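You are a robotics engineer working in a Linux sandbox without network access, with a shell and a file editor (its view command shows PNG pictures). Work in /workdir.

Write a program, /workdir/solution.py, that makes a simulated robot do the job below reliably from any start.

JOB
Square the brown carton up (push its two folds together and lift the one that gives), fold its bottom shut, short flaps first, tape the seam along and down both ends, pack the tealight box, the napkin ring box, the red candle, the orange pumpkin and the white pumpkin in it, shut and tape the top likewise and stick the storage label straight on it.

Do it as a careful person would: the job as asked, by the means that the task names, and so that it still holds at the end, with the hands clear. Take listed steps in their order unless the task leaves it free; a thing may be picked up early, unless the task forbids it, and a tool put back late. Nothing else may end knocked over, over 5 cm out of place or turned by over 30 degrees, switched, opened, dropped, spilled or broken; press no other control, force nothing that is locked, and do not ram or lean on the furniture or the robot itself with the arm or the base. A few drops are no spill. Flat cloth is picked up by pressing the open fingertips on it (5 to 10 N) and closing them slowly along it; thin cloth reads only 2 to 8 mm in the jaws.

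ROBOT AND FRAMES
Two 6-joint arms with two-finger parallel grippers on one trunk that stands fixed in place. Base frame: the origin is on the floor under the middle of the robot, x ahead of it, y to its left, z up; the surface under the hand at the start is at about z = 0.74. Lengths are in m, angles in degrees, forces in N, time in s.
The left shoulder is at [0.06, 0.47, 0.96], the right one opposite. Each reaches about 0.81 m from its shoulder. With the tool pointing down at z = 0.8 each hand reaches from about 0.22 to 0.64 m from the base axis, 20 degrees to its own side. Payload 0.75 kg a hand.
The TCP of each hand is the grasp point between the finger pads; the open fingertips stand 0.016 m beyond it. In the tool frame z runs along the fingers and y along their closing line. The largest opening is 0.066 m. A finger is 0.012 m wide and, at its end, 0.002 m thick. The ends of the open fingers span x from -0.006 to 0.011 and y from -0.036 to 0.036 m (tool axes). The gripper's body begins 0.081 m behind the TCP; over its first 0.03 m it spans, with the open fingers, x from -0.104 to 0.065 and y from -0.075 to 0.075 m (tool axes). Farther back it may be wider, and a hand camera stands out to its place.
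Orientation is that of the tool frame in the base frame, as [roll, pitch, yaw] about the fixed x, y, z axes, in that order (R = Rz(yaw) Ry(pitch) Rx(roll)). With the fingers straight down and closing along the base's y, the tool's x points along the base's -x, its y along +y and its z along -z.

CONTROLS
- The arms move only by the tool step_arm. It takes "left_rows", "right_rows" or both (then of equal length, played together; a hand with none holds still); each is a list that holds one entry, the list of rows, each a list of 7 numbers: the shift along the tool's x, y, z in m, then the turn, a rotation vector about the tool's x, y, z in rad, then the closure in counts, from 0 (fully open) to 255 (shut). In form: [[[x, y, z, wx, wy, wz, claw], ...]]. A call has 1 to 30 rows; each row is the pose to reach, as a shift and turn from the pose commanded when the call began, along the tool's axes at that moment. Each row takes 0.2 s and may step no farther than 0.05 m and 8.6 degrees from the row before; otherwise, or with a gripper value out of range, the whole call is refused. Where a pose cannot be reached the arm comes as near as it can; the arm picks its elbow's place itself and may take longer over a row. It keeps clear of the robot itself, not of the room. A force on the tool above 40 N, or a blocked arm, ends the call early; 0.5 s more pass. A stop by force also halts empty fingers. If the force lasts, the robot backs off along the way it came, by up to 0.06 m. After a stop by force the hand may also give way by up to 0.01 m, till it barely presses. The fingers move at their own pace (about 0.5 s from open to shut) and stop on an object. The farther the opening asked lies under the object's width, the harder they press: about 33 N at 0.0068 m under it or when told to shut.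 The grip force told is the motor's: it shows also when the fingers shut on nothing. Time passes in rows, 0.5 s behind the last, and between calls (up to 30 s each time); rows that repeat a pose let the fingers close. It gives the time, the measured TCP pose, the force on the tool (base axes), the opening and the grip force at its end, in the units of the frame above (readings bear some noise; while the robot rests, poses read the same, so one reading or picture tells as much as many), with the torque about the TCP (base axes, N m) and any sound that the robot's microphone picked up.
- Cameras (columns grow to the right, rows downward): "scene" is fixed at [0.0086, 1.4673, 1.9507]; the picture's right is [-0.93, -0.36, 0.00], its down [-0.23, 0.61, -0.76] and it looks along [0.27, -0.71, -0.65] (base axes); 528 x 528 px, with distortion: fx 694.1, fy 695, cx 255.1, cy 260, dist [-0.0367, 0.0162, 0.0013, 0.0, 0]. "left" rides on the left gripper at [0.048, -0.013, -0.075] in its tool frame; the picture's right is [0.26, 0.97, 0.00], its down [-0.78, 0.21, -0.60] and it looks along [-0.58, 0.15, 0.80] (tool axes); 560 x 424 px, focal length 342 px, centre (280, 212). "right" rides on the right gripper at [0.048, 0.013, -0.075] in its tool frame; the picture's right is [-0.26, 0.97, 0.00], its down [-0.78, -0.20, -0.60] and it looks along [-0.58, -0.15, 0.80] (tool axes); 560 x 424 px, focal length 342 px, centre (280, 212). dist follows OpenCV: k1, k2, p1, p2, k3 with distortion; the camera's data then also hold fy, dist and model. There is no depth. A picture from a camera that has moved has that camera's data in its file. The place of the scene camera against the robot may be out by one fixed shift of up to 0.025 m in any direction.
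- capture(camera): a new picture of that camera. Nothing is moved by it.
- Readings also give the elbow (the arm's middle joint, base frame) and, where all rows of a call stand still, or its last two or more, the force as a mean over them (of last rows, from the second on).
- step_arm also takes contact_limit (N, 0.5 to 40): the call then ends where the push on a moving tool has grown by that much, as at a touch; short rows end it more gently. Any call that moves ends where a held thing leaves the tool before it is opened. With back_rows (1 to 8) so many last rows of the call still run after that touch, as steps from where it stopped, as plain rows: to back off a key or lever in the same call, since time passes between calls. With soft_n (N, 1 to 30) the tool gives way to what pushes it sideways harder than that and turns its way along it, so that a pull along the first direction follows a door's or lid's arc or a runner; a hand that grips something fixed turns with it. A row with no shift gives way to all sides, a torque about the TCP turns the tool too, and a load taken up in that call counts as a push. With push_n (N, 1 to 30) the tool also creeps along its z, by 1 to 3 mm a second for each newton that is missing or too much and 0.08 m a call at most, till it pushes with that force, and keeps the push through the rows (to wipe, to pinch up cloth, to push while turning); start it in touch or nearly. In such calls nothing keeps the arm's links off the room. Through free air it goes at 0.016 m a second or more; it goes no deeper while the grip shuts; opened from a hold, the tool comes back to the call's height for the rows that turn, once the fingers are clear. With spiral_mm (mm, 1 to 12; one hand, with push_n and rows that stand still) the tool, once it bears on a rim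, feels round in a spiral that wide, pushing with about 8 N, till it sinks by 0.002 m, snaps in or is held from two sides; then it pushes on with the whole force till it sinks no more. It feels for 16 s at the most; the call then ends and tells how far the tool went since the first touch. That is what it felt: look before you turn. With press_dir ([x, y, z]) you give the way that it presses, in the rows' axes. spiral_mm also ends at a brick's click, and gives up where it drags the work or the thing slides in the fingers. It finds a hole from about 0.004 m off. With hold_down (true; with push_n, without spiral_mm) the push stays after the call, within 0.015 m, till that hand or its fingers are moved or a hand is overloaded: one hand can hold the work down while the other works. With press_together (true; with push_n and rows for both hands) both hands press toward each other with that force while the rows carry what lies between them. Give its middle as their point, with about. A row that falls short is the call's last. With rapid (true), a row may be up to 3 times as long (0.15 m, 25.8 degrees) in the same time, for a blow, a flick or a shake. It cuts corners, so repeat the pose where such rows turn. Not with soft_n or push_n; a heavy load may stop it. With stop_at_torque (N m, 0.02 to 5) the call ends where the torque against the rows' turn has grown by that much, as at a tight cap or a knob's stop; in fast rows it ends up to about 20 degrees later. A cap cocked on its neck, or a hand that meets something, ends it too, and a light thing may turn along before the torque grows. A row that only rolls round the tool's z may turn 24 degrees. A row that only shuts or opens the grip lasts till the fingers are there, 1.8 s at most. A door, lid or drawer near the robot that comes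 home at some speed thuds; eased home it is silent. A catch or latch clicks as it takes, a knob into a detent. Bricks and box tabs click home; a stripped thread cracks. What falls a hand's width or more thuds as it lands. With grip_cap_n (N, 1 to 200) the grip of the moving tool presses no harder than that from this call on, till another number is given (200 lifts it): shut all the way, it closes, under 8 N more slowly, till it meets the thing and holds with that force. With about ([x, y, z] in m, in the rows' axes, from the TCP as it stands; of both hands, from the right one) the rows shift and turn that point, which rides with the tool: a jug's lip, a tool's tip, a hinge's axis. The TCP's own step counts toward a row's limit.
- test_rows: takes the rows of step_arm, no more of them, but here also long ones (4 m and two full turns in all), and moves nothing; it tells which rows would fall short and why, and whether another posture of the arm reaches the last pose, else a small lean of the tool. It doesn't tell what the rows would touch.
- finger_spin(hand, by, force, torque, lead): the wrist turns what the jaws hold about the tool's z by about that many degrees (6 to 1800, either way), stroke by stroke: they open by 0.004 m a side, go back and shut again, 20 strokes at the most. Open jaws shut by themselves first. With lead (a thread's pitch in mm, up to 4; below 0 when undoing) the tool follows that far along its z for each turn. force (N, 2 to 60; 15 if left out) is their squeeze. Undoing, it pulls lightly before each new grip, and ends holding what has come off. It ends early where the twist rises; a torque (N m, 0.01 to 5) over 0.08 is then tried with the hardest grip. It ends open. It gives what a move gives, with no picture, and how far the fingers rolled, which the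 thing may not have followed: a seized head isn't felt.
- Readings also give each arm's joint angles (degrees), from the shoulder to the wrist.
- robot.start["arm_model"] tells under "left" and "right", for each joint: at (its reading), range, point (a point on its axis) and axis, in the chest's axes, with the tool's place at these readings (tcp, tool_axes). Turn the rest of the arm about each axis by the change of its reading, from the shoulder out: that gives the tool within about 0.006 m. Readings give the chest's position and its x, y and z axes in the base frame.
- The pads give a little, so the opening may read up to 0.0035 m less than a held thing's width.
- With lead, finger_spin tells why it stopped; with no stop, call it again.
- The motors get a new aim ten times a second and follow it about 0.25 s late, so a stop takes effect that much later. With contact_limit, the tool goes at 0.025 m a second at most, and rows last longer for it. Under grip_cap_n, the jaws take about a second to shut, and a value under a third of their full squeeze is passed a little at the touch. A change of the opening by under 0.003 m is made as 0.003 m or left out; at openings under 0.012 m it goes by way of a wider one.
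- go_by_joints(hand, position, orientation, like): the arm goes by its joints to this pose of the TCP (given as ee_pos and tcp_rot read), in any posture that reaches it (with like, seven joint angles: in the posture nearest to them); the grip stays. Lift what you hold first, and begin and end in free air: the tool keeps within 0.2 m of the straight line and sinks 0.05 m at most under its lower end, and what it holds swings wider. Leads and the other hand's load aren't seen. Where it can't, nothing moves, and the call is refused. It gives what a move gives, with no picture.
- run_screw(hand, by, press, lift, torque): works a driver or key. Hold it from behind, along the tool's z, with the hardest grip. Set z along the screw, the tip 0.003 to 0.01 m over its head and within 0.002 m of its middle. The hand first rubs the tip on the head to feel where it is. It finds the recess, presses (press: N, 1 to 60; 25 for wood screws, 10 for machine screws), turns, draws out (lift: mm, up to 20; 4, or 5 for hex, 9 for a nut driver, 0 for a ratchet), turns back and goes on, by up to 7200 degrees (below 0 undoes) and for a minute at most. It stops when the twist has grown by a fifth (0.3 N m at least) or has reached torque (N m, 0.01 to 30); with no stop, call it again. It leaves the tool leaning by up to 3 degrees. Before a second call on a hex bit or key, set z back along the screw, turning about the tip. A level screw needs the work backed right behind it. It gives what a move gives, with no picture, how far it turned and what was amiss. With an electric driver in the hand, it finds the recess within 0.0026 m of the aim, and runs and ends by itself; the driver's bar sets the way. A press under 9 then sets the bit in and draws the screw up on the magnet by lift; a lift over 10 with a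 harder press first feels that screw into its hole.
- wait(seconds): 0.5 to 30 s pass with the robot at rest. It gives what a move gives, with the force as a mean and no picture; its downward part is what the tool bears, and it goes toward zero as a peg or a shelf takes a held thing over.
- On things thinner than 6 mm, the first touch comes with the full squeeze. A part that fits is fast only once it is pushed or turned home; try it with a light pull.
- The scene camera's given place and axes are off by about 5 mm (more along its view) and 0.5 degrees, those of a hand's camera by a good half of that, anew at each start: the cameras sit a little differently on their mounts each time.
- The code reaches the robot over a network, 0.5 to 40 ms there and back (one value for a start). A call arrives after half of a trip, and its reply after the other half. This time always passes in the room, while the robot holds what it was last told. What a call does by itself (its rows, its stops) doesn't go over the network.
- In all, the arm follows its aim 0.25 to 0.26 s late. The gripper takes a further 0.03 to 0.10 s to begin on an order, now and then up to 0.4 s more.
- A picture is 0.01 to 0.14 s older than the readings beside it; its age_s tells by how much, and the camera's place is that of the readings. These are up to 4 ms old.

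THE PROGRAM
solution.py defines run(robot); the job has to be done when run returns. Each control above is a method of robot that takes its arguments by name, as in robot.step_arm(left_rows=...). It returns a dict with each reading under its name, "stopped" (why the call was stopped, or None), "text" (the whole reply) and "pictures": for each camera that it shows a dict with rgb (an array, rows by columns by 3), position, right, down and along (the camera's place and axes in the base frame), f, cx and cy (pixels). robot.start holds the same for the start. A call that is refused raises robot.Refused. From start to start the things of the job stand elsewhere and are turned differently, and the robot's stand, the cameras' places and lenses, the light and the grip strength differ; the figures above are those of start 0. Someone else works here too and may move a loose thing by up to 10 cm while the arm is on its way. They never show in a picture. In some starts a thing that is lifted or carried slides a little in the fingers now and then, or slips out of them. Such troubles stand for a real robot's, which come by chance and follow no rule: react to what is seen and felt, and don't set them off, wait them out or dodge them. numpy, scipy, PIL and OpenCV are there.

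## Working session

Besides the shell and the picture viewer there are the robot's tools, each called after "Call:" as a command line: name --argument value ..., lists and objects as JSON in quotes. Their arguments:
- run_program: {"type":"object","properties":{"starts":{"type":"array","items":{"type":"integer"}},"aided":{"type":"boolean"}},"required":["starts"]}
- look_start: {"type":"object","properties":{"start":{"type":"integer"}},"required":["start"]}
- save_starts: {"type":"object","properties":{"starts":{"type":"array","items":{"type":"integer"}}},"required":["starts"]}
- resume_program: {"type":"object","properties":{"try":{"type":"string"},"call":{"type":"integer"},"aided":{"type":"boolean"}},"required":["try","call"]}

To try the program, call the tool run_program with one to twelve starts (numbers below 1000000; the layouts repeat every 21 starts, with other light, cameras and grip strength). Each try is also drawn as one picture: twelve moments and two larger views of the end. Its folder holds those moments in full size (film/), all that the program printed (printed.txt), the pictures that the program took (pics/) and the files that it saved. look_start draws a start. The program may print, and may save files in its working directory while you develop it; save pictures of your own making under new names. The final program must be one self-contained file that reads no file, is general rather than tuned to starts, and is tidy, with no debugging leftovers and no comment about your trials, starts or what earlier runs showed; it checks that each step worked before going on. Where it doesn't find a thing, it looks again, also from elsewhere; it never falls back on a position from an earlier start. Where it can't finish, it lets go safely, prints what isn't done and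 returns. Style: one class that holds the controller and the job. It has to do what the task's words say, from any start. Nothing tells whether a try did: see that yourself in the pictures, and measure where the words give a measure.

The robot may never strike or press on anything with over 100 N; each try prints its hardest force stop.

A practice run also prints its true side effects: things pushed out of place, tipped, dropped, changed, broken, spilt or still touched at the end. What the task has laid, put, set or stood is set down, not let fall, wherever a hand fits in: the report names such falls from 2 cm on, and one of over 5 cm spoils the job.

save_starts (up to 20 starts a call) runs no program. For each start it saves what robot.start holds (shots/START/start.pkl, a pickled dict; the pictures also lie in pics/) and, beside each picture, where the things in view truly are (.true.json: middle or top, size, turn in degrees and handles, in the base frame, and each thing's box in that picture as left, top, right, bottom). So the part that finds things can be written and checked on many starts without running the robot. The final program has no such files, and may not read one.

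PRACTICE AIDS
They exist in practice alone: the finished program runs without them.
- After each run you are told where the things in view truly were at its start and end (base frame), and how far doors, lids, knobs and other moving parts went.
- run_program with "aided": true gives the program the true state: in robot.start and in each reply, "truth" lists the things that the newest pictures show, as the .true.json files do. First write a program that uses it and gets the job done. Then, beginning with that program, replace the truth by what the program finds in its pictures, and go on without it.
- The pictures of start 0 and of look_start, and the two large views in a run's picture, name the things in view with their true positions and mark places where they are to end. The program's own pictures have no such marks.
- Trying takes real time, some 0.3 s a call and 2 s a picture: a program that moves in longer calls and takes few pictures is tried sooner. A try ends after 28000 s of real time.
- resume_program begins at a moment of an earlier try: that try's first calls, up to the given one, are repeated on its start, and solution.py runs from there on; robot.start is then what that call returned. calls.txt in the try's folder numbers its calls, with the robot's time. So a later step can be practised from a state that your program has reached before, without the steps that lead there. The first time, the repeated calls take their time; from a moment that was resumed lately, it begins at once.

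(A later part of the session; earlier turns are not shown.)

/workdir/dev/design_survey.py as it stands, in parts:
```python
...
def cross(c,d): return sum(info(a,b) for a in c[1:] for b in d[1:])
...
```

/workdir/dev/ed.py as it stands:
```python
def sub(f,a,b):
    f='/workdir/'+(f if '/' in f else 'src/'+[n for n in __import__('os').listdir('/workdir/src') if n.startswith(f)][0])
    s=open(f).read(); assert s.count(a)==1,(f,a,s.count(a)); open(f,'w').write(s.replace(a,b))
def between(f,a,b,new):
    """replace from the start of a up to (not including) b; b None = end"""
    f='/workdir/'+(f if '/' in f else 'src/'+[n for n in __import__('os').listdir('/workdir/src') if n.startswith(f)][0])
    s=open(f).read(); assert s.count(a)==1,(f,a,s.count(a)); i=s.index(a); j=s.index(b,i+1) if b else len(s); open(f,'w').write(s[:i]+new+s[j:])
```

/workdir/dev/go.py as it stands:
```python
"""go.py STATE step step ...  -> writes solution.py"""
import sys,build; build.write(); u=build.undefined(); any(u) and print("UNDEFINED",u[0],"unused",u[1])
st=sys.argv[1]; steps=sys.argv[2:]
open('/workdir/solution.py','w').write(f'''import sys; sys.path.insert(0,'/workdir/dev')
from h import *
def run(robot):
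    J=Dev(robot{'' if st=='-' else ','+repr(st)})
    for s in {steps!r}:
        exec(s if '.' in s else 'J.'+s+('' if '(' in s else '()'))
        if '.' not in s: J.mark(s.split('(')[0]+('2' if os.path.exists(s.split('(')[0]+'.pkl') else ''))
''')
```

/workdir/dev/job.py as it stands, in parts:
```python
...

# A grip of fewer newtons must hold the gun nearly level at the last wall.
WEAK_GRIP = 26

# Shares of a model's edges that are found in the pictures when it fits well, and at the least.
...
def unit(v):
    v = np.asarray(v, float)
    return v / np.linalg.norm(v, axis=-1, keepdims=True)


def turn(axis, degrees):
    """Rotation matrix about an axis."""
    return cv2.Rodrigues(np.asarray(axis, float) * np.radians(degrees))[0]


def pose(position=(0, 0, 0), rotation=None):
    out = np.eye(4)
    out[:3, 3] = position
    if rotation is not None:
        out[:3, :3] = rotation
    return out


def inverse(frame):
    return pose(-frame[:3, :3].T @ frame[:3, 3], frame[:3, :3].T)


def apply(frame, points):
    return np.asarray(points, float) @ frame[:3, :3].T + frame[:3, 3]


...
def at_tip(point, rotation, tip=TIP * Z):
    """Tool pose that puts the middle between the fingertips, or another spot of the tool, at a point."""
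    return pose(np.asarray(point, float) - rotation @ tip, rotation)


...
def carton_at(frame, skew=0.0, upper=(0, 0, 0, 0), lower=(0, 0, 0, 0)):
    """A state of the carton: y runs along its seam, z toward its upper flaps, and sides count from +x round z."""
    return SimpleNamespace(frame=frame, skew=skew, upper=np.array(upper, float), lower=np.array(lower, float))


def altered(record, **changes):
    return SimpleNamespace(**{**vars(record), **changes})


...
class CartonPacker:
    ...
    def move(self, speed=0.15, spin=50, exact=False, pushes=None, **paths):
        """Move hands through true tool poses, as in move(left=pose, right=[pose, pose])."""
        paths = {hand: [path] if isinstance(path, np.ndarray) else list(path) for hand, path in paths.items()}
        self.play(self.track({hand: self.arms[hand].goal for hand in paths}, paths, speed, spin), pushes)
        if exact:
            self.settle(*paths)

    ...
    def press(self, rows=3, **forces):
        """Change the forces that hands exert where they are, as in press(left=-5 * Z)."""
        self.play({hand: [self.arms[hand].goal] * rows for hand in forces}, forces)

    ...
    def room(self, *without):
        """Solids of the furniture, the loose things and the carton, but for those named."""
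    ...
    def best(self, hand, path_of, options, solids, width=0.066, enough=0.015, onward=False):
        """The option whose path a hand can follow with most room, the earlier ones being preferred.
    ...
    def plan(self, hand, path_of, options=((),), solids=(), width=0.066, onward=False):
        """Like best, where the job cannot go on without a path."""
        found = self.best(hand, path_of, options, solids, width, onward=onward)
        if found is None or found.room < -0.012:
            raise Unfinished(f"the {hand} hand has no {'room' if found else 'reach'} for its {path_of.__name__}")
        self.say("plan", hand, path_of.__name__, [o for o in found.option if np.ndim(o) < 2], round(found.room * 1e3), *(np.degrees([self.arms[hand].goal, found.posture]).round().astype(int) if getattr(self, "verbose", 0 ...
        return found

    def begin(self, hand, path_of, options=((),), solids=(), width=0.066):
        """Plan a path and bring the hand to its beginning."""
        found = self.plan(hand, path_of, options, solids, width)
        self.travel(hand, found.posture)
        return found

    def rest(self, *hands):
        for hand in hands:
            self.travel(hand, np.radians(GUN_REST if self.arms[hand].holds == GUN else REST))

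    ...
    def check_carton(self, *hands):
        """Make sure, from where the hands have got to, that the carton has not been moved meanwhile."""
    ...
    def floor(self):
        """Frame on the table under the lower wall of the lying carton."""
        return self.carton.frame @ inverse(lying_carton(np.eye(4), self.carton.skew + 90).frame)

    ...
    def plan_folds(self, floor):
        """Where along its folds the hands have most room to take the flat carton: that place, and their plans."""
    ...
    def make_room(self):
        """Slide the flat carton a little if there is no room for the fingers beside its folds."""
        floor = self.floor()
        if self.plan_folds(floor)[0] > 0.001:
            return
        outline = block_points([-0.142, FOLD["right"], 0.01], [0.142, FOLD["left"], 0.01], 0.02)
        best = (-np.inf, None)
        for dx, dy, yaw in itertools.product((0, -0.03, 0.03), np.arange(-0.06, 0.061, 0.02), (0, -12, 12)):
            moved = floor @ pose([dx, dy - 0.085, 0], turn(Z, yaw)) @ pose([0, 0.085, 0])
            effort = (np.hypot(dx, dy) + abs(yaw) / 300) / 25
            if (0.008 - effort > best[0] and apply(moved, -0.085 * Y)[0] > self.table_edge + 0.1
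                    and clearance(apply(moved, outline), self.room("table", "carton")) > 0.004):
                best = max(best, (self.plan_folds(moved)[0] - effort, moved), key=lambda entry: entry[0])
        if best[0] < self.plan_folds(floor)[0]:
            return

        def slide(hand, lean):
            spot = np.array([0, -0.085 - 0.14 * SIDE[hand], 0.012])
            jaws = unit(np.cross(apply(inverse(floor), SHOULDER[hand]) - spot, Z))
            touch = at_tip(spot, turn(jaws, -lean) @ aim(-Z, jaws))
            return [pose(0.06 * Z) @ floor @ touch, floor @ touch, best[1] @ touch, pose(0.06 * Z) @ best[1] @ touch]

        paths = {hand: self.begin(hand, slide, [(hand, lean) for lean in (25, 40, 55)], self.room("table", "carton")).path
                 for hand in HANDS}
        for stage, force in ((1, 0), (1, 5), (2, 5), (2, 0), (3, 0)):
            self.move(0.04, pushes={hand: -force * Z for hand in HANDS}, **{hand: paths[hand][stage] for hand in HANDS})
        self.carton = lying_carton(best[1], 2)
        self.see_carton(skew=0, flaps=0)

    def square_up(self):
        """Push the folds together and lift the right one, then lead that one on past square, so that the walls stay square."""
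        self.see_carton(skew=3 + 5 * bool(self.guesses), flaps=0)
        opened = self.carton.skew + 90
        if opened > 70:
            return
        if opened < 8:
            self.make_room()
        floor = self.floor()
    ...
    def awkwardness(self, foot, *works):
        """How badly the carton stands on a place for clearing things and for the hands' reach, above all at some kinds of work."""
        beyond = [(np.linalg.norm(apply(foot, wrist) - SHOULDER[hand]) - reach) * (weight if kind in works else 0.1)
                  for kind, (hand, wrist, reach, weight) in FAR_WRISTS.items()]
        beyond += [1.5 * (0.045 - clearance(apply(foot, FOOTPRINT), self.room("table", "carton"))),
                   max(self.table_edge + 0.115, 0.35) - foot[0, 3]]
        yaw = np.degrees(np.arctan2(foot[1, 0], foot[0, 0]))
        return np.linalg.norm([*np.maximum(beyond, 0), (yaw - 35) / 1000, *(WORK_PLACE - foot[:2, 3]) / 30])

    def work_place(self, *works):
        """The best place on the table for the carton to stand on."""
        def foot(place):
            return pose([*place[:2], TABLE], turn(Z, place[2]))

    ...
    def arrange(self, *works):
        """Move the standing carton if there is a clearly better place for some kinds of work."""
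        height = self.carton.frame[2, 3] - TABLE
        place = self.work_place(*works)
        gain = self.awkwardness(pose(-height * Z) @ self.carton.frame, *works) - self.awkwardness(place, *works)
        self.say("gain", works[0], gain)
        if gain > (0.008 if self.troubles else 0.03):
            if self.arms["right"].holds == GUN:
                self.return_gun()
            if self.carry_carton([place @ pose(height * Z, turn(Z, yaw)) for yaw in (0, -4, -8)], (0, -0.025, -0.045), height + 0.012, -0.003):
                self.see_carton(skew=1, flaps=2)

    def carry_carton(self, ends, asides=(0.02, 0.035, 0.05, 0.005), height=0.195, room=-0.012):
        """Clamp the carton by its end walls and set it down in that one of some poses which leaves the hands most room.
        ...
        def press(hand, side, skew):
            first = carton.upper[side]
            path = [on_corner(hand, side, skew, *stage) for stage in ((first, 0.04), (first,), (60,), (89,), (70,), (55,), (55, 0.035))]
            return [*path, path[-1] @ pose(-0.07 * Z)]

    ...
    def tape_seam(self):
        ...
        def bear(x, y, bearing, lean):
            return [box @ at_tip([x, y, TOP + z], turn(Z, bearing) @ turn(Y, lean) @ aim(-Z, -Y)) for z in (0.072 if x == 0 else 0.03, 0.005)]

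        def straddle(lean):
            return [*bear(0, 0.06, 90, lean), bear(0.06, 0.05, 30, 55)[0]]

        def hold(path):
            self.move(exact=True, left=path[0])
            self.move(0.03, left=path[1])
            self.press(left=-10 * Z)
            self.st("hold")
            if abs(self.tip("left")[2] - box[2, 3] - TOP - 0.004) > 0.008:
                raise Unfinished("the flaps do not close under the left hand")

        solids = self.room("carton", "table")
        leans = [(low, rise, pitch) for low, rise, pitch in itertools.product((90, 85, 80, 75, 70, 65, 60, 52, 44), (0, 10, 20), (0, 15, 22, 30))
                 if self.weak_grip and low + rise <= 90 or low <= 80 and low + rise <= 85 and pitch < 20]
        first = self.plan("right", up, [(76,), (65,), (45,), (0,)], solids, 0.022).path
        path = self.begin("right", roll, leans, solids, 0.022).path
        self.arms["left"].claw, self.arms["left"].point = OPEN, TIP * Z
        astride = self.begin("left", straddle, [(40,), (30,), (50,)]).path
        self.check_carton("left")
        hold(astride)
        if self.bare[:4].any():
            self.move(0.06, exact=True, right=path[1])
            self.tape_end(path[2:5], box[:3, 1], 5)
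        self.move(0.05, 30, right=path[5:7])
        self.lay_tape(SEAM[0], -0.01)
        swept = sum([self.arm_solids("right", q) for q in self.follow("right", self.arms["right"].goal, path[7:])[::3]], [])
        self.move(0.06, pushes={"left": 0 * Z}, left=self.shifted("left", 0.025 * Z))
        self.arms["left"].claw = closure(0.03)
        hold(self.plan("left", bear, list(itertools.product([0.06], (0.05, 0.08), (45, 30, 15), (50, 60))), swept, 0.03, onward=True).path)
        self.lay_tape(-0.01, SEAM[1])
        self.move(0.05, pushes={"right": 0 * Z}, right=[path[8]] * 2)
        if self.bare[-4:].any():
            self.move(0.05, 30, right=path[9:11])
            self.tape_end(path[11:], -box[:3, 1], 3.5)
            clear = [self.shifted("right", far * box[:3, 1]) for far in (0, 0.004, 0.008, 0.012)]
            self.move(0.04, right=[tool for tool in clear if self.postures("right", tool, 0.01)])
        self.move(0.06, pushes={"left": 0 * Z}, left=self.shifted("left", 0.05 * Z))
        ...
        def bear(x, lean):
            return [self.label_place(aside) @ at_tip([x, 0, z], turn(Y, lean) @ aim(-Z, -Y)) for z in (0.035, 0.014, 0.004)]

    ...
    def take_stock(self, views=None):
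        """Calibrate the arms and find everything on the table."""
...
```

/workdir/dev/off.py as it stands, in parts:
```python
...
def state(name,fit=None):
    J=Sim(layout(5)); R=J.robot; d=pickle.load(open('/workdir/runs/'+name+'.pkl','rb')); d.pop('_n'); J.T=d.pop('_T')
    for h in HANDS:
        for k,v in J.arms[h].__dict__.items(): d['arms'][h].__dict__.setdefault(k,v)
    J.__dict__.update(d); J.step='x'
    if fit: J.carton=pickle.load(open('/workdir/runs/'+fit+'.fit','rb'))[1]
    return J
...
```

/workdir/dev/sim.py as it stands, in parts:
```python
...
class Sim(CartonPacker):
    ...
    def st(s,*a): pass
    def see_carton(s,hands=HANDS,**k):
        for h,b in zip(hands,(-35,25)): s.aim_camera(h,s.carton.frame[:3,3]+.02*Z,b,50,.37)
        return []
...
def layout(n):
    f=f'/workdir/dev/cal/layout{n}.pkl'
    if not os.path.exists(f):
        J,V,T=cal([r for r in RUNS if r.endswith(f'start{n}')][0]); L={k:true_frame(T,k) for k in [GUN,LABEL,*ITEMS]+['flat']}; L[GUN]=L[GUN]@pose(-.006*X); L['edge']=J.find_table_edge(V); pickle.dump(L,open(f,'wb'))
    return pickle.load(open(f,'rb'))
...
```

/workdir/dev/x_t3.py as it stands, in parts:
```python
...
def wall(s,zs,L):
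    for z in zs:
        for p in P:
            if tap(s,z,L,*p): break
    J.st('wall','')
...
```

```bash
cd /workdir/dev; grep "plan right roll" ../runs/099_start6/log.txt; cat layouts.py; cat x_t.py; cat off.py; cat sim.py; cat sim_stubs.py
```

```text
[626 1084s] plan right roll [70, 0, 22] 24
import json,glob,numpy as np,cv2,os,pickle
def truth(n):
    T={}
    for f in glob.glob(f'/workdir/shots/{n}/pics/*.true.json'):
        d=json.load(open(f))
        for t in d['things']: T[t['name']]=t
    f=f'/workdir/dev/truth/{n%21}.pkl'
    if os.path.exists(f): T.update(pickle.load(open(f,'rb')))
    return T
if __name__=='__main__':
    S=260; tiles=[]
    for n in range(20):
        T=truth(n); im=np.full((200,330,3),255,np.uint8)
        P=lambda p:(int(165-p[1]*S),int(200-(p[0]-0.13)*S))
        def rect(c,s,yaw,col):
            a=np.radians(yaw); u=np.array([np.cos(a),np.sin(a)]); v=np.array([-u[1],u[0]])
            cv2.polylines(im,[np.array([P(np.array(c[:2])+i*s[0]/2*u+j*s[1]/2*v) for i,j in((1,1),(1,-1),(-1,-1),(-1,1))])],True,col,1,cv2.LINE_AA)
        rect([.4,-.03],[.178,.248],30,(200,200,200))
        for s in (-1,1): cv2.circle(im,P([.06,.47*s]),int(.6*S),(220,220,255)); cv2.circle(im,P([.06,.47*s]),int(.75*S),(235,235,255))
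        for k,t in T.items():
            if k=='brown carton':
                a=np.radians(t['yaw']); rect(np.array(t['centre'][:2])+.085*np.array([np.cos(a),np.sin(a)]),[.41,.282],t['yaw'],(0,90,160))
            elif not k.startswith('brown'):
                rect(t['centre'],t['size'],t.get('yaw',0),(0,0,255) if 'gun' in k else (0,140,0) if 'label' in k else (200,0,0))
        cv2.putText(im,str(n),(2,14),0,.5,(0,0,0)); im[:,-1]=0; im[-1]=0; tiles.append(im)
        print(n,[k for k in ('tealight box','napkin ring box','red candle','orange pumpkin','white pumpkin','storage label','red tape gun','brown carton') if k not in T],[k for k in T if not k.startswith('brown') and k not in ('tealight box','napkin ring box','red candle','orange pumpkin','white pumpkin','storage label','red tape gun')])
    cv2.imwrite('/tmp/a.png',np.vstack([np.hstack(tiles[i:i+4]) for i in range(0,20,4)]))
from off import *
J=state('098_start4/fold_long_flaps2')
J.things.pop(GUN); a=J.arms['right']; a.holds=GUN; J.hang_gun(inverse(GUN_GRIP))
beside=END+ROLLER_RADIUS; S=J.room('carton','table')
for yaw in (22,29,36):
  print('yaw',yaw)
  for y in (-.03,-.05,-.07,-.09):
    row=[]
    for x in (.38,.40,.42,.44,.46):
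        J.carton=carton_at(pose([x,y,TABLE+TOP],turn(Z,yaw)))
        out='--'
        for low,p in itertools.product((90,85,80,75,70,65),(15,22,30)):
            Q=[q for q in J.postures('right',J.at_roller(beside,.012,low,p)) if q[4]<0]
            if Q and J.postures('right',J.at_roller(beside+.012,TOP,low,p)) and J.margin('right',Q[0],S,.022)>.011:
                out='%d/%d r%.0f'%(low,p,1e3*np.linalg.norm(arm_chain('right',Q[0])[0][3]-SHOULDER['right'])); break
        row.append(out.ljust(11))
    print(y,*row)
"""offline copy of a checkpoint, on the kinematic fake robot"""
import sys; sys.path.insert(0,'/workdir/dev')
from sim import *
def state(name,fit=None):
    J=Sim(layout(5)); R=J.robot; d=pickle.load(open('/workdir/runs/'+name+'.pkl','rb')); d.pop('_n'); J.T=d.pop('_T')
    for h in HANDS:
        for k,v in J.arms[h].__dict__.items(): d['arms'][h].__dict__.setdefault(k,v)
    J.__dict__.update(d); J.step='x'
    if fit: J.carton=pickle.load(open('/workdir/runs/'+fit+'.fit','rb'))[1]
    return J
def view(run,n): return pickle.load(open(glob.glob(f'/workdir/runs/{run}/v/{n:04d}_*.pkl')[0],'rb'))
"""kinematic run of job steps with ideal perception: sim.py [-v] layouts... ; STEPS env = comma list"""
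import sys,os,io,contextlib,traceback; sys.path.insert(0,'/workdir/dev')
from views import *
import warnings; warnings.simplefilter('ignore')
class Fake:
    class Refused(Exception): pass
    def __init__(s): s.start=pickle.load(open('/workdir/shots/5/start.pkl','rb')); s.t=0; s.n=0
    def rep(s):
        s.n+=1; d=dict(time=s.t,stopped=None,text='heard: rip snap')
        for k,a in s.J.arms.items():
            T=arm_chain(k,a.goal)[2]
            d.update({k+'_ee_pos':T[:3,3],k+'_tcp_rot':Rotation.from_matrix(T[:3,:3]).as_euler('xyz',degrees=True),k+'_joint angles':np.degrees(np.insert(a.goal,2,0)),k+'_width':max(0.066*(1-a.claw/255),getattr(s.J,'fake_width',0) if a.claw==255 else 0),k+'_force':np.zeros(3),k+'_finger_force':0})
        return d
    def step_arm(s,**k):
        for n,r in k.items():
            if n.endswith('_rows') and n!='back_rows':
                r=np.array(r[0]); P=[np.eye(4)]+[small_motion(x[:3],x[3:6]) for x in r]; m=len(r)
                g=np.array([gap(a,b) for a,b in zip(P,P[1:])]).max(0)
                assert g[0]<.15 and g[1]<25.8,g
        s.t+=0.2*m+.5; return s.rep()
    def wait(s,seconds): s.t+=seconds; return s.rep()
    def go_by_joints(s,**k): return s.rep()
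class Sim(CartonPacker):
    def __init__(s,L):
        R=Fake(); R.J=s; super().__init__(R); s.worst={}; s.verbose=os.environ.get("Q")
        for h in HANDS: s.jump(h,np.radians(SURVEY[0]))
        s.table_edge=L['edge']; s.carton=lying_carton(L['flat'],2); s.things={k:L[k] for k in SHAPES if k in L}
        s.fixtures.append(block(s.things[LABEL], [-0.034, -0.061, -0.075], [0.086, 0.061, 0])); s.gun_home=L[GUN]
    def say(s,*a):
        print(*[round(float(x),3) if isinstance(x,(float,np.floating)) else x for x in a])
        if a[0]=='plan' and a[4]<4 and a[2] not in('roll','up'): s.worst[a[2]]=min(a[4],s.worst.get(a[2],99))
        if a[0]=='work place' and len(a[5])>1: s.worst[a[5]]='%.0f,%.0f,%d'%(a[1]*100,a[2]*100,a[3])
        if a[0]=='plan' and a[2] in('roll','up'): s.worst[a[2]]=s.worst.get(a[2],'')+' '+','.join(str(x) for x in a[3])+':%d'%a[4]
        if a[0]=='tuck': s.worst['tuck']=s.worst.get('tuck','')+' %.0f'%a[2]
        if a[0]=='gain' and a[2]>.015: s.worst['g']=s.worst.get('g','')+' %s%.0f'%(a[1][0],a[2]*1e3)
    def st(s,*a): pass
    def see_carton(s,hands=HANDS,**k):
        for h,b in zip(hands,(-35,25)): s.aim_camera(h,s.carton.frame[:3,3]+.02*Z,b,50,.37)
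        return []
    def look(s,h): return None
    def play(s,tracks,*a,**k):
        super().play(tracks,*a,**k)
        if s.arms['right'].holds==GUN and 'right' in tracks:
            for q in tracks['right']:
                T=s.tool_at('right',q)
                if apply(T,s.arms['right'].point)[2]>.8 and abs(T[2,2])>.4: s.worst['twist']=max(s.worst.get('twist',0),round(float(abs(T[2,2])),2))
        m=s.margin('left',s.arms['left'].goal,s.arm_solids('right'),s.arms['left'].width)
        if m<.004: print('ARMS',round(m*1e3)); s.worst['arms_'+s.step]=min(round(m*1e3),s.worst.get('arms_'+s.step,99))
exec(open('/workdir/dev/sim_stubs.py').read())
def layout(n):
    f=f'/workdir/dev/cal/layout{n}.pkl'
    if not os.path.exists(f):
        J,V,T=cal([r for r in RUNS if r.endswith(f'start{n}')][0]); L={k:true_frame(T,k) for k in [GUN,LABEL,*ITEMS]+['flat']}; L[GUN]=L[GUN]@pose(-.006*X); L['edge']=J.find_table_edge(V); pickle.dump(L,open(f,'wb'))
    return pickle.load(open(f,'rb'))
def one(n):
    out=io.StringIO(); t=time.time(); J=Sim(layout(n)); res='ok'
    with contextlib.redirect_stdout(out):
        try:
            for J.step in os.environ.get('STEPS',ALL).split(';'): print('##',J.step); eval('J.'+J.step+('' if '(' in J.step else '()'))
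        except Unfinished as e: res=f'FAIL {J.step}: {e}'; res+=' @'+' '.join(f'{f.name}:{f.lineno}' for f in traceback.extract_tb(e.__traceback__)[2:5])
    return (out.getvalue() if '-v' in sys.argv else '')+f'{n} {res} t={J.robot.t:.0f} calls={J.robot.n} cpu={time.time()-t:.0f} {J.worst}'
if __name__=='__main__':
    from multiprocessing import Pool
    for r in Pool(2).imap(one,[int(a) for a in sys.argv[1:] if a[0]!='-'] or [int(r.split('start')[1]) for r in RUNS]): print(r)
ALL='clear_way;square_up;stand_up;fold_short_flaps;fold_long_flaps;seal;lay_down;set_upright;rest("right");pack_all;fold_short_flaps;fold_long_flaps;seal;lay_label;smooth_label'
def feel(s,way,most,*hands): s.move(**{h:s.shifted(h,way*most*.4) for h in hands})
Sim.feel=feel; Sim.mark=lambda *a:0
Sim.report_thing=Sim.report_gun=lambda *a,**k:0
Sim.spot=lambda s,name,views,lie,near=None,*a:(near,2)
Sim.fit_thing=lambda s,name,views,frame,*a:(frame,.6)
def grasp(s,hand,name,force,w=None): s.fake_width=np.mean(HELD_WIDTH.get(name,ITEM_WIDTH))+.001; CartonPacker.grasp(s,hand,name,force)
Sim.take_stock=lambda s:0
def complain(s,t): s.worst['T']=s.worst.get('T','')+'|'+str(t)[4:]; print('TROUBLE',t)
Sim.complain=complain
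Sim.look_inside=lambda s,n,near,w:w<.1
Sim.check_carton=lambda *a:0
Sim.check_tape=lambda s:setattr(s,"taped",False)
Sim.grasp=grasp
Sim.fake_width=.003
Sim.report_carton=lambda *a:0
Sim.fit_carton=lambda s,v,c,*a,**k:(c,.6)
def upright(s): s.carton=carton_at(s.work_place()@pose(.058*Z),lower=(90,)*4); s.rest('right')
def pack_all(s):
    for n in ITEMS: s.pack(n)
Sim.upright=upright; Sim.pack_all=pack_all
Sim.report_label=lambda *a:0
Sim.fit_thing=lambda s,name,views,frame,*a:(frame,.41)
def closed(s):
    s.upright(); s.carton.upper[:]=90
    for n in ITEMS: s.things.pop(n)
Sim.closed=closed
if os.environ.get('WP'):
    WP=[float(v) for v in os.environ['WP'].split(',')]
    Sim.work_place=lambda s,*a:pose([*WP[:2],TABLE],turn(Z,WP[2]))
Sim.look=lambda s,h:SimpleNamespace(rgb=1,frame=s.tool(h)@s.arms[h].mount)
Sim.report_dangle=lambda *a:0
Sim.inside=lambda s,f:CartonPacker.inside(s,f)
Sim.see_label=lambda s,e,slope,*a:(s.view_of('left',e[:3,3],0,slope,.25),e)[1]
_rep=Fake.rep
def rep(s): d=_rep(s); d['right_finger_force']=float(os.environ.get('GRIP',33)); return d
Fake.rep=rep
```

```bash
cd /workdir/dev; ls ../runs/*/take_stock.pkl | tr '\n' ' '; cat > x_t.py <<'E'
from off import *
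for n in range(21):
    f=f'/workdir/dev/cal/layout{n}.pkl'
    if not os.path.exists(f):
        g=sorted(glob.glob(f'/workdir/runs/09[58]_start{n}/take_stock.pkl'))
        if not g: print('none',n); continue
        J=state(g[-1][14:-4]); L=dict(J.things); L['flat']=J.floor(); L['edge']=J.table_edge; pickle.dump(L,open(f,'wb'))
    L=layout(n); J=Sim(L); J.say=lambda *a:0
    P=J.work_place(*FAR_WRISTS)
    for k in ITEMS: J.things.pop(k)
    A=J.awkwardness
    J.awkwardness=lambda foot,*w: np.hypot(A(foot,*w),2*max(0,.2-apply(foot,(-.095,.33,0))[0]))
    Q=J.work_place('taping'); D=inverse(P)@Q
    f=lambda P:'(%.3f %.3f %d)'%(P[0,3],P[1,3],round(np.degrees(np.arctan2(P[1,0],P[0,0]))))
    print(n,'edge %.2f'%L['edge'],'gun',f(L[GUN]),'pack',f(P),'tape',f(Q),'rel',f(D),'rail %.3f'%apply(Q,(-.095,.33,0))[0],'awk %.3f'%J.awkwardness(Q,'taping'))
E
python x_t.py
```

```text
../runs/072_start0/take_stock.pkl ../runs/072_start1/take_stock.pkl ../runs/072_start2/take_stock.pkl ../runs/072_start3/take_stock.pkl ../runs/072_start4/take_stock.pkl ../runs/072_start5/take_stock.pkl ../runs/086_start0/take_stock.pkl ../runs/086_start1/take_stock.pkl ../runs/086_start16/take_stock.pkl ../runs/086_start2/take_stock.pkl ../runs/086_start4/take_stock.pkl ../runs/086_start8/take_stock.pkl ../runs/087_start1/take_stock.pkl ../runs/087_start16/take_stock.pkl ../runs/087_start2/take_stock.pkl ../runs/087_start3/take_stock.pkl ../runs/087_start4/take_stock.pkl ../runs/087_start5/take_stock.pkl ../runs/087_start6/take_stock.pkl ../runs/087_start8/take_stock.pkl ../runs/090_start1/take_stock.pkl ../runs/090_start4/take_stock.pkl ../runs/090_start5/take_stock.pkl ../runs/090_start6/take_stock.pkl ../runs/090_start7/take_stock.pkl ../runs/090_start8/take_stock.pkl ../runs/091_start0/take_stock.pkl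 ../runs/091_start7/take_stock.pkl ../runs/091_start8/take_stock.pkl ../runs/095_start10/take_stock.pkl ../runs/095_start11/take_stock.pkl ../runs/095_start12/take_stock.pkl ../runs/095_start13/take_stock.pkl ../runs/095_start15/take_stock.pkl ../runs/095_start17/take_stock.pkl ../runs/095_start18/take_stock.pkl ../runs/095_start19/take_stock.pkl ../runs/095_start20/take_stock.pkl ../runs/095_start7/take_stock.pkl ../runs/095_start9/take_stock.pkl ../runs/098_start0/take_stock.pkl ../runs/098_start1/take_stock.pkl ../runs/098_start16/take_stock.pkl ../runs/098_start18/take_stock.pkl ../runs/098_start2/take_stock.pkl ../runs/098_start3/take_stock.pkl ../runs/098_start4/take_stock.pkl ../runs/098_start5/take_stock.pkl ../runs/098_start6/take_stock.pkl ../runs/098_start8/take_stock.pkl 0 edge 0.28 gun (0.390 -0.278 11) pack (0.385 -0.030 38) tape (0.465 -0.015 36) rel (0.072 -0.037 -2) rail 0.194 awk 0.050
1 edge 0.27 gun (0.329 -0.392 9) pack (0.380 -0.035 38) tape (0.455 -0.075 32) rel (0.034 -0.078 -6) rail 0.200 awk 0.009
2 edge 0.32 gun (0.384 -0.490 10) pack (0.400 -0.025 37) tape (0.455 -0.075 32) rel (0.014 -0.073 -5) rail 0.200 awk 0.009
3 edge 0.27 gun (0.336 -0.418 1) pack (0.380 -0.035 38) tape (0.455 -0.075 32) rel (0.034 -0.078 -6) rail 0.200 awk 0.009
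4 edge 0.22 gun (0.312 -0.382 12) pack (0.365 -0.040 38) tape (0.465 -0.065 34) rel (0.063 -0.081 -4) rail 0.202 awk 0.010
5 edge 0.27 gun (0.334 -0.490 10) pack (0.380 -0.035 38) tape (0.455 -0.075 32) rel (0.034 -0.078 -6) rail 0.200 awk 0.009
6 edge 0.27 gun (0.332 -0.392 10) pack (0.380 -0.035 38) tape (0.455 -0.075 32) rel (0.034 -0.078 -6) rail 0.200 awk 0.009
7 edge 0.27 gun (0.337 -0.478 5) pack (0.380 -0.035 38) tape (0.455 -0.075 32) rel (0.034 -0.078 -6) rail 0.200 awk 0.009
8 edge 0.22 gun (0.327 -0.475 22) pack (0.365 -0.050 36) tape (0.455 -0.075 32) rel (0.058 -0.073 -4) rail 0.200 awk 0.009
9 edge 0.27 gun (0.329 -0.450 10) pack (0.380 -0.035 38) tape (0.455 -0.075 32) rel (0.034 -0.078 -6) rail 0.200 awk 0.009
10 edge 0.21 gun (0.316 -0.437 1) pack (0.365 -0.040 38) tape (0.455 -0.075 32) rel (0.049 -0.083 -6) rail 0.200 awk 0.009
11 edge 0.27 gun (0.330 -0.424 17) pack (0.375 -0.035 38) tape (0.455 -0.075 32) rel (0.038 -0.081 -6) rail 0.200 awk 0.009
12 edge 0.27 gun (0.332 -0.526 3) pack (0.380 -0.035 38) tape (0.455 -0.075 32) rel (0.034 -0.078 -6) rail 0.200 awk 0.009
13 edge 0.22 gun (0.318 -0.407 27) pack (0.365 -0.040 38) tape (0.465 -0.065 34) rel (0.063 -0.081 -4) rail 0.202 awk 0.010
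none 14
15 edge 0.28 gun (0.343 -0.392 10) pack (0.385 -0.030 38) tape (0.455 -0.075 32) rel (0.027 -0.079 -6) rail 0.200 awk 0.009
16 edge 0.21 gun (0.308 -0.186 2) pack (0.340 0.015 43) tape (0.455 -0.075 32) rel (0.023 -0.144 -11) rail 0.200 awk 0.102
17 edge 0.26 gun (0.318 -0.392 -6) pack (0.375 -0.035 38) tape (0.455 -0.075 32) rel (0.038 -0.081 -6) rail 0.200 awk 0.009
18 edge 0.22 gun (0.348 -0.489 -13) pack (0.365 -0.045 36) tape (0.455 -0.075 32) rel (0.055 -0.077 -4) rail 0.200 awk 0.009
19 edge 0.26 gun (0.329 -0.346 5) pack (0.375 -0.035 38) tape (0.475 -0.055 36) rel (0.066 -0.077 -2) rail 0.204 awk 0.011
20 edge 0.26 gun (0.334 -0.340 10) pack (0.375 -0.035 38) tape (0.480 -0.040 38) rel (0.080 -0.069 0) rail 0.202 awk 0.012
```

```bash
cd /workdir/dev; cat ../src/70_label.py; for d in ../runs/09[58]_start*; do echo -n "$(basename $d) $(grep -h 'grasp tape gun' $d/log.txt | head -1 | awk '{print $NF}') "; sed -n '/STEP seal2/,/STEP lay_label/p' $d/log.txt | grep -h "plan right roll\|TROUBLE" | cut -c1-60 | sed 's/.*roll//; s/.*TROUBLE/T/' | tr '\n' ' '; echo; done
```

```text
    # ---------------------------------------------------------------- the label

    @staticmethod
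    def label_grip(yaw):
        """The label's frame in the hand that has pinched its end."""
        return inverse(at_tip([-0.043, 0, 0], turn(Y, -DROOP) @ turn(Z, yaw) @ aim(X, Z)))

    def fetch_label(self):
        """Pinch the label's free end and peel it off its feeder."""
        arm = self.arms["right"]

        def peel(yaw, pitch):
            rotation = turn(Y, pitch) @ turn(Z, yaw) @ aim(X, Z)
            return [self.things[LABEL] @ at_tip([x, 0, z], rotation)
                    for x, z in ((-0.1, 0.03), (-0.07, 0), (-0.044, -0.003), (-0.045, 0.004), (-0.055, 0.015), (-0.1, 0.13))]

        arm.claw, arm.point = OPEN, TIP * Z
        yaws = [yaw for yaw in (0, -12, 12, -22, 22, -30, 30) if self.can(*self.ways_to_lay(self.label_grip(yaw + 5)))]
        options = list(itertools.product(yaws, (35, 40, 45, 50, 56)))
        plan = self.come_to("right", LABEL, lambda: self.begin("right", peel, options, self.room(LABEL), 0.022))
        self.feeder = self.things[LABEL]
        self.claw(right=closure(0.022))
        for tool in plan.path[1:3]:
            self.move(0.04, exact=True, right=tool)
        self.claw(4, 200, right=SHUT)
        self.say("nip", arm.width)
        self.move(0.02, right=plan.path[3])
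        self.grasp("right", LABEL, 200)
        arm.grip = self.label_grip(plan.option[0])
        self.move(0.04, right=plan.path[4:])

    def see_label(self, expected, slope, spread):
        """The label's frame, if the left camera finds its outline and its white face near an expected one."""
        views = []
        for bearing in (0, 25):
            views.append(self.view_of("left", expected[:3, 3], bearing, slope, 0.25))
            frame, quality = self.fit_thing(LABEL, views, expected, spread)
            white = self.top_view(views, frame, (0.055, 0.036), 0.002, lambda view: self.tint(view, "white"))[0].mean()
            self.report_label(f"white {white:.2f}", quality, frame, views)
            if quality + white > 1:
                return frame
        return None

    def label_place(self, aside):
        """Frame of the label on the top, along the seam and so far beside it."""
        return self.carton.frame @ pose([-aside, 0, TOP], turn(Z, 90))

    def ready_to_dab(self, aside):
        """Bring the left hand beside the label's place; gives a function that presses so far along from the label's middle."""
        def bear(x, lean):
            return [self.label_place(aside) @ at_tip([x, 0, z], turn(Y, lean) @ aim(-Z, -Y)) for z in (0.035, 0.014, 0.004)]

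        def sweep(lean):
            return [bear(x, lean)[0] for x in (0.09, -0.047)]

        def dab(x):
            self.move(0.06, pushes={"left": 0 * Z}, left=[self.shifted("left", 0.01 * Z), bear(x, lean)[1]])
            self.move(0.03, pushes={"left": -8 * Z}, left=[bear(x, lean)[2]] * 3)

        self.arms["left"].claw, self.arms["left"].point = closure(0.045), TIP * Z
        lean, = self.begin("left", sweep, [(35,), (43,), (51,)]).option
        self.check_carton("left")
        return dab

    def ways_to_lay(self, grip):
        """The choices for laying the label, held with a grip, on one half of the top."""
        def lay(aside):
            return [self.label_place(aside) @ at_tip([x, 0, z], turn(Y, pitch + DROOP), -0.043 * X) @ inverse(grip) for x, z, pitch in (
                (-0.028, 0.11, 20), (-0.028, 0.07, 20), (-0.031, 0.05, 25), (-0.036, 0.025, 38), (-0.038, 0.012, 47),
                (-0.08, 0.012, 47), (-0.095, 0.06, 56))]

        return "right", lay, [(-0.044,), (0.044,)], self.room("carton")

    def lay_label(self):
        """Lay the label on the top and hold it down while the fingers leave it."""
        if self.label_aside is not None:
            return
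        arm = self.arms["right"]
        self.see_carton(("left", "left"), skew=0, flaps=0)
        if not arm.holds:
            self.arrange("folding")
            self.fetch_label()
        self.begin(*self.ways_to_lay(arm.grip))
        frame = self.see_label(self.tool("right") @ arm.grip, 55, (0.003, 0.006, 0, 0, 0, 0.12))
        if frame is None:
            arm.holds, self.things[LABEL] = None, self.feeder
            raise Unfinished("the label is not in the hand")
        arm.grip = inverse(self.tool("right")) @ frame
        plan = self.plan(*self.ways_to_lay(arm.grip), onward=True)
        path, dab = plan.path, self.ready_to_dab(*plan.option)
        self.move(0.05, exact=True, right=path[:2])
        self.move(0.03, 20, right=path[2:5])
        self.report_label("laid")
        dab(0.017)
        self.release("right", 0.017)
        self.things[LABEL], self.label_aside = self.label_place(*plan.option), plan.option[0]
        self.move(0.03, right=path[5:])
        self.report_label("left")
        self.move(0.06, pushes={"left": 0 * Z}, left=self.shifted("left", 0.03 * Z))

    def smooth_label(self):
        """Press the label on all over, and see that it lies straight."""
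        self.rest("right")
        if self.troubles:
            self.see_carton(("left", "left"), skew=0, flaps=0)
        dab, wanted = self.ready_to_dab(self.label_aside), self.label_place(self.label_aside)
        for x in (0.047, 0.03, 0, -0.03, -0.047):
            dab(x)
        self.move(0.06, pushes={"left": 0 * Z}, left=self.shifted("left", 0.03 * Z))
        frame = self.see_label(wanted, 70, (0.008, 0.008, 0.001, 0, 0, 0.1))
        if frame is None or gap(frame, wanted)[1] > 8:
            raise Unfinished("the label is not straight on the top")
095_start10 29.7  [80, 15, 15] 17 
095_start11 31.3  [80, 20, 15] 18 
095_start12 32.6  [80, 20, 15] 19 
095_start13 32.6  [80, 20, 15] 21 
095_start15 33.1  [80, 20, 15] 19 
095_start17 20.4  [80, 20, 15] 18 T 1 seal2 the tape does not cover the seam  [80, 20, 15] 20 
095_start18 33.5 T 9 seal2 a move fell short: stopped in ro T 10 seal2 the right hand has no room for  T 11 seal2 the right hand has no reach for T 12 seal2 the right hand has no room for  
095_start19 29.6  [80, 20, 15] 20 
095_start20 32.6  [80, 15, 15] 15 
095_start7 32.7  [80, 15, 15] 17 
095_start9 32.8  [80, 20, 15] 18 
098_start0 33.3  [80, 15, 15] 17 
098_start1 27.7  [80, 20, 15] 21 
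098_start16 29.5 
098_start18 33.0 
098_start2 31.5 
098_start3 33.0  [80, 15, 15] 19 
098_start4 21.2  [80, 15, 15] 16 T 2 seal2 the tape does not cover the seam  [80, 15, 15] 16 T 3 seal2 a move fell short: stopped in r 
098_start5 28.9 
098_start6 22.1  [80, 15, 15] 18 T 1 seal2 the tape does not cover the seam  [80, 15, 15] 15 T 2 seal2 a move fell short: stopped in ro 
098_start8 22.9 
```

```bash
cd /workdir/dev; python - <<'E'
from ed import *
sub('00','''# A grip of fewer newtons must hold the gun nearly level at the last wall.
WEAK_GRIP = 26
''','''# A weak grip must hold the gun nearly level at the last wall; the hand's rail then hangs here, and has to clear the trunk.
WEAK_GRIP, LOW_RAIL = 26, (-0.095, 0.33, 0)
''')
sub('40','''        yaw = np.degrees(np.arctan2(foot[1, 0], foot[0, 0]))
''','''        if works == ("taping",) and self.packed and self.weak_grip:
            beyond.append(2 * (0.2 - apply(foot, LOW_RAIL)[0]))
        yaw = np.degrees(np.arctan2(foot[1, 0], foot[0, 0]))
''')
between('40','''        if best[0] < self.plan_folds(floor)[0]:
            return
''','''    def square_up''','''        if best[0] > self.plan_folds(floor)[0]:
            self.slide_carton(*[frame @ pose([0, -0.085, 0.012]) for frame in (floor, best[1])], 0.14, 5)
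            self.see_carton(skew=0, flaps=0)

    def slide_carton(self, start, end, reach, force):
        """Press on the carton with both hands, so far to either side of a frame on its top, and slide that frame to another."""
        def slide(hand, lean):
            spot = -reach * SIDE[hand] * Y
            jaws = unit(np.cross(apply(inverse(start), SHOULDER[hand]) - spot, Z))
            touch = at_tip(spot, turn(jaws, -lean) @ aim(-Z, jaws))
            return [pose(0.07 * Z) @ start @ touch, start @ touch, end @ touch, pose(0.07 * Z) @ end @ touch]

        paths = {}
        for hand in HANDS:
            self.arms[hand].point, self.arms[hand].claw = TIP * Z, OPEN
            paths[hand] = self.begin(hand, slide, [(hand, lean) for lean in (10, 25, 40, 55)], self.room("table", "carton")).path
        self.check_carton(*HANDS)
        for hand in HANDS:
            self.move(0.04, **{hand: paths[hand][1]})
            self.press(**{hand: -force * Z})
            self.st("bear")
        self.guesses = [altered(self.carton, frame=end @ inverse(start) @ self.carton.frame)]
        drag = force * (0.3 * unit((end - start)[:3, 3] + 0.01 * Z) - Z)
        for stage, push in ((1, drag), (2, drag), (2, 0 * Z), (3, 0 * Z)):
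            self.move(0.04, pushes={hand: push for hand in HANDS}, **{hand: [paths[hand][stage]] * 2 for hand in HANDS})
            self.st("slide")
        self.carton = self.guesses.pop()

''')
sub('40','''            if self.carry_carton([place @ pose(height * Z, turn(Z, yaw)) for yaw in (0, -4, -8)], (0, -0.025, -0.045), height + 0.012, -0.003):
                self.see_carton(skew=1, flaps=2)
''','''            if self.packed and self.carton.upper.min() > 35:
                self.slide_carton(self.carton.frame @ pose((TOP + 0.004) * Z), place @ pose((height + TOP + 0.004) * Z), 0.085, 8)
            elif not self.carry_carton([place @ pose(height * Z, turn(Z, yaw)) for yaw in (0, -4, -8)],
                                       (0, -0.025, -0.045), height + 0.012, -0.003):
                return
            self.see_carton(skew=1, flaps=3)
''')
sub('50','''        def straddle(lean):
            return [*bear(0, 0.06, 90, lean), bear(0.06, 0.05, 30, 55)[0]]
''','''        def straddle(bearing, lean):
            return [*bear(0, 0.06, 90, lean), bear(0.06, 0.05, bearing, 55)[0]]
''')
sub('50','straddle, [(40,), (30,), (50,)])','straddle, list(itertools.product((30, 45, 60), (40, 30, 50))))')
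sub('50','(0.05, 0.08), (45, 30, 15), (50, 60)','(0.05, 0.08), (45, 30, 15, 60), (50, 60)')
between('50','''        leans = [(low, rise, pitch) for''','''        first = self.plan(''','''        leans = [(low, rise, pitch) for low, rise, pitch in itertools.product((90, 85, 80, 75, 70, 65, 60, 52, 44), (15, 0), (0, 15))
                 if low + rise <= (90 if self.weak_grip else 80)]
''')
E
python go.py - 'J.work()'; for g in 21; do GRIP=$g STEPS='upright;pack_all;fold_short_flaps;fold_long_flaps;setattr_w;seal;lay_label;smooth_label' true; done; cat >> sim_stubs.py <<'E'
def topped(s):
    s.carton=carton_at(s.work_place(*FAR_WRISTS)@pose(.058*Z),0,(53,89,53,89),(90,)*4); s.rest('right'); s.weak_grip=float(os.environ.get('GRIP',33))<26
    for n in ITEMS: s.things.pop(n)
    s.packed[ITEMS[0]]=pose(-.03*Z)
Sim.topped=topped
E
time GRIP=21 STEPS='topped;seal;lay_label;smooth_label' python sim.py 0 1 2 3 4 5 6 7 8 9 10 11 12 13 15 16 17 18 19 20
```

```text
0 ok t=284 calls=158 cpu=18 {'pft': '38,-3,38', 'g': ' t136 f77', 'lift': 3, 'up': ' 0:50', 'roll': ' 70,0,15:39', 'tuck': ' 69', 'lay': 2, 'twist': 0.42, 'arms_lay_label': 3}
1 ok t=264 calls=148 cpu=16 {'pft': '38,-3,38', 'g': ' t187 f28', 'up': ' 0:50', 'roll': ' 85,0,15:15', 'tuck': ' 63'}
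2 ok t=272 calls=149 cpu=15 {'pft': '40,-2,37', 'g': ' t144 f22', 'twist': 0.42, 'up': ' 76:41', 'roll': ' 85,0,15:15', 'tuck': ' 63'}
3 ok t=268 calls=147 cpu=15 {'pft': '38,-3,38', 'g': ' t187 f28', 'up': ' 76:50', 'roll': ' 85,0,15:15', 'tuck': ' 63', 'twist': 0.4}
4 ok t=285 calls=159 cpu=14 {'pft': '36,-4,38', 'g': ' t216 f50', 'up': ' 0:50', 'roll': ' 85,0,15:17', 'tuck': ' 63', 'arms_lay_label': 3}
5 ok t=277 calls=149 cpu=25 {'pft': '38,-3,38', 'g': ' t187 f28', 'twist': 0.43, 'up': ' 76:22', 'roll': ' 85,0,15:15', 'tuck': ' 63'}
6 ok t=263 calls=147 cpu=15 {'pft': '38,-3,38', 'g': ' t187 f28', 'up': ' 0:50', 'roll': ' 85,0,15:15', 'tuck': ' 63', 'twist': 0.42}
7 ok t=272 calls=148 cpu=16 {'pft': '38,-3,38', 'g': ' t187 f28', 'twist': 0.43, 'up': ' 76:29', 'roll': ' 85,0,15:15', 'tuck': ' 63'}
8 ok t=274 calls=150 cpu=21 {'pft': '36,-5,36', 'g': ' t202 f28', 'twist': 0.43, 'up': ' 76:30', 'roll': ' 85,0,15:15', 'tuck': ' 63'}
9 ok t=271 calls=148 cpu=18 {'pft': '38,-3,38', 'g': ' t187 f28', 'twist': 0.42, 'up': ' 76:16', 'roll': ' 85,0,15:15', 'tuck': ' 63'}
10 ok t=261 calls=146 cpu=17 {'pft': '36,-4,38', 'g': ' t217 f28', 'up': ' 0:50', 'roll': ' 85,0,15:15', 'tuck': ' 63', 'twist': 0.42}
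11 ok t=267 calls=149 cpu=19 {'pft': '38,-4,38', 'g': ' t197 f28', 'twist': 0.42, 'up': ' 0:50', 'roll': ' 85,0,15:15', 'tuck': ' 63'}
12 ok t=272 calls=149 cpu=17 {'pft': '38,-3,38', 'g': ' t187 f28', 'twist': 0.43, 'up': ' 45:32', 'roll': ' 85,0,15:15', 'tuck': ' 63'}
13 ok t=291 calls=161 cpu=18 {'pft': '36,-4,38', 'g': ' t216 f50', 'twist': 0.42, 'up': ' 0:50', 'roll': ' 85,0,15:17', 'tuck': ' 63', 'arms_lay_label': 3}
15 ok t=265 calls=148 cpu=18 {'pft': '38,-3,38', 'g': ' t177 f28', 'twist': 0.42, 'up': ' 0:50', 'roll': ' 85,0,15:15', 'tuck': ' 63'}
16 ok t=294 calls=159 cpu=21 {'pft': '34,2,43', 'g': ' t211 f95', 'take': -2, 'lift': -2, 'twist': 0.42, 'up': ' 76:29', 'roll': ' 85,0,15:15', 'tuck': ' 63', 'lay': -7, 'arms_lay_label': 3}
17 ok t=263 calls=148 cpu=17 {'pft': '38,-3,38', 'g': ' t197 f28', 'up': ' 0:50', 'roll': ' 85,0,15:15', 'tuck': ' 63'}
18 ok t=264 calls=148 cpu=14 {'pft': '36,-5,36', 'g': ' t202 f28', 'twist': 0.42, 'up': ' 0:50', 'roll': ' 85,0,15:15', 'tuck': ' 63'}
19 ok t=288 calls=160 cpu=13 {'pft': '38,-3,38', 'g': ' t195 f73', 'up': ' 0:50', 'roll': ' 85,0,15:20', 'tuck': ' 63', 'twist': 0.41, 'arms_lay_label': 2}
20 ok t=290 calls=160 cpu=15 {'pft': '38,-4,38', 'g': ' t194 f92', 'up': ' 0:47', 'roll': ' 85,0,15:18', 'tuck': ' 63', 'twist': 0.42, 'arms_lay_label': 2}
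real	2m57.982s
user	5m38.329s
sys	0m0.147s
```

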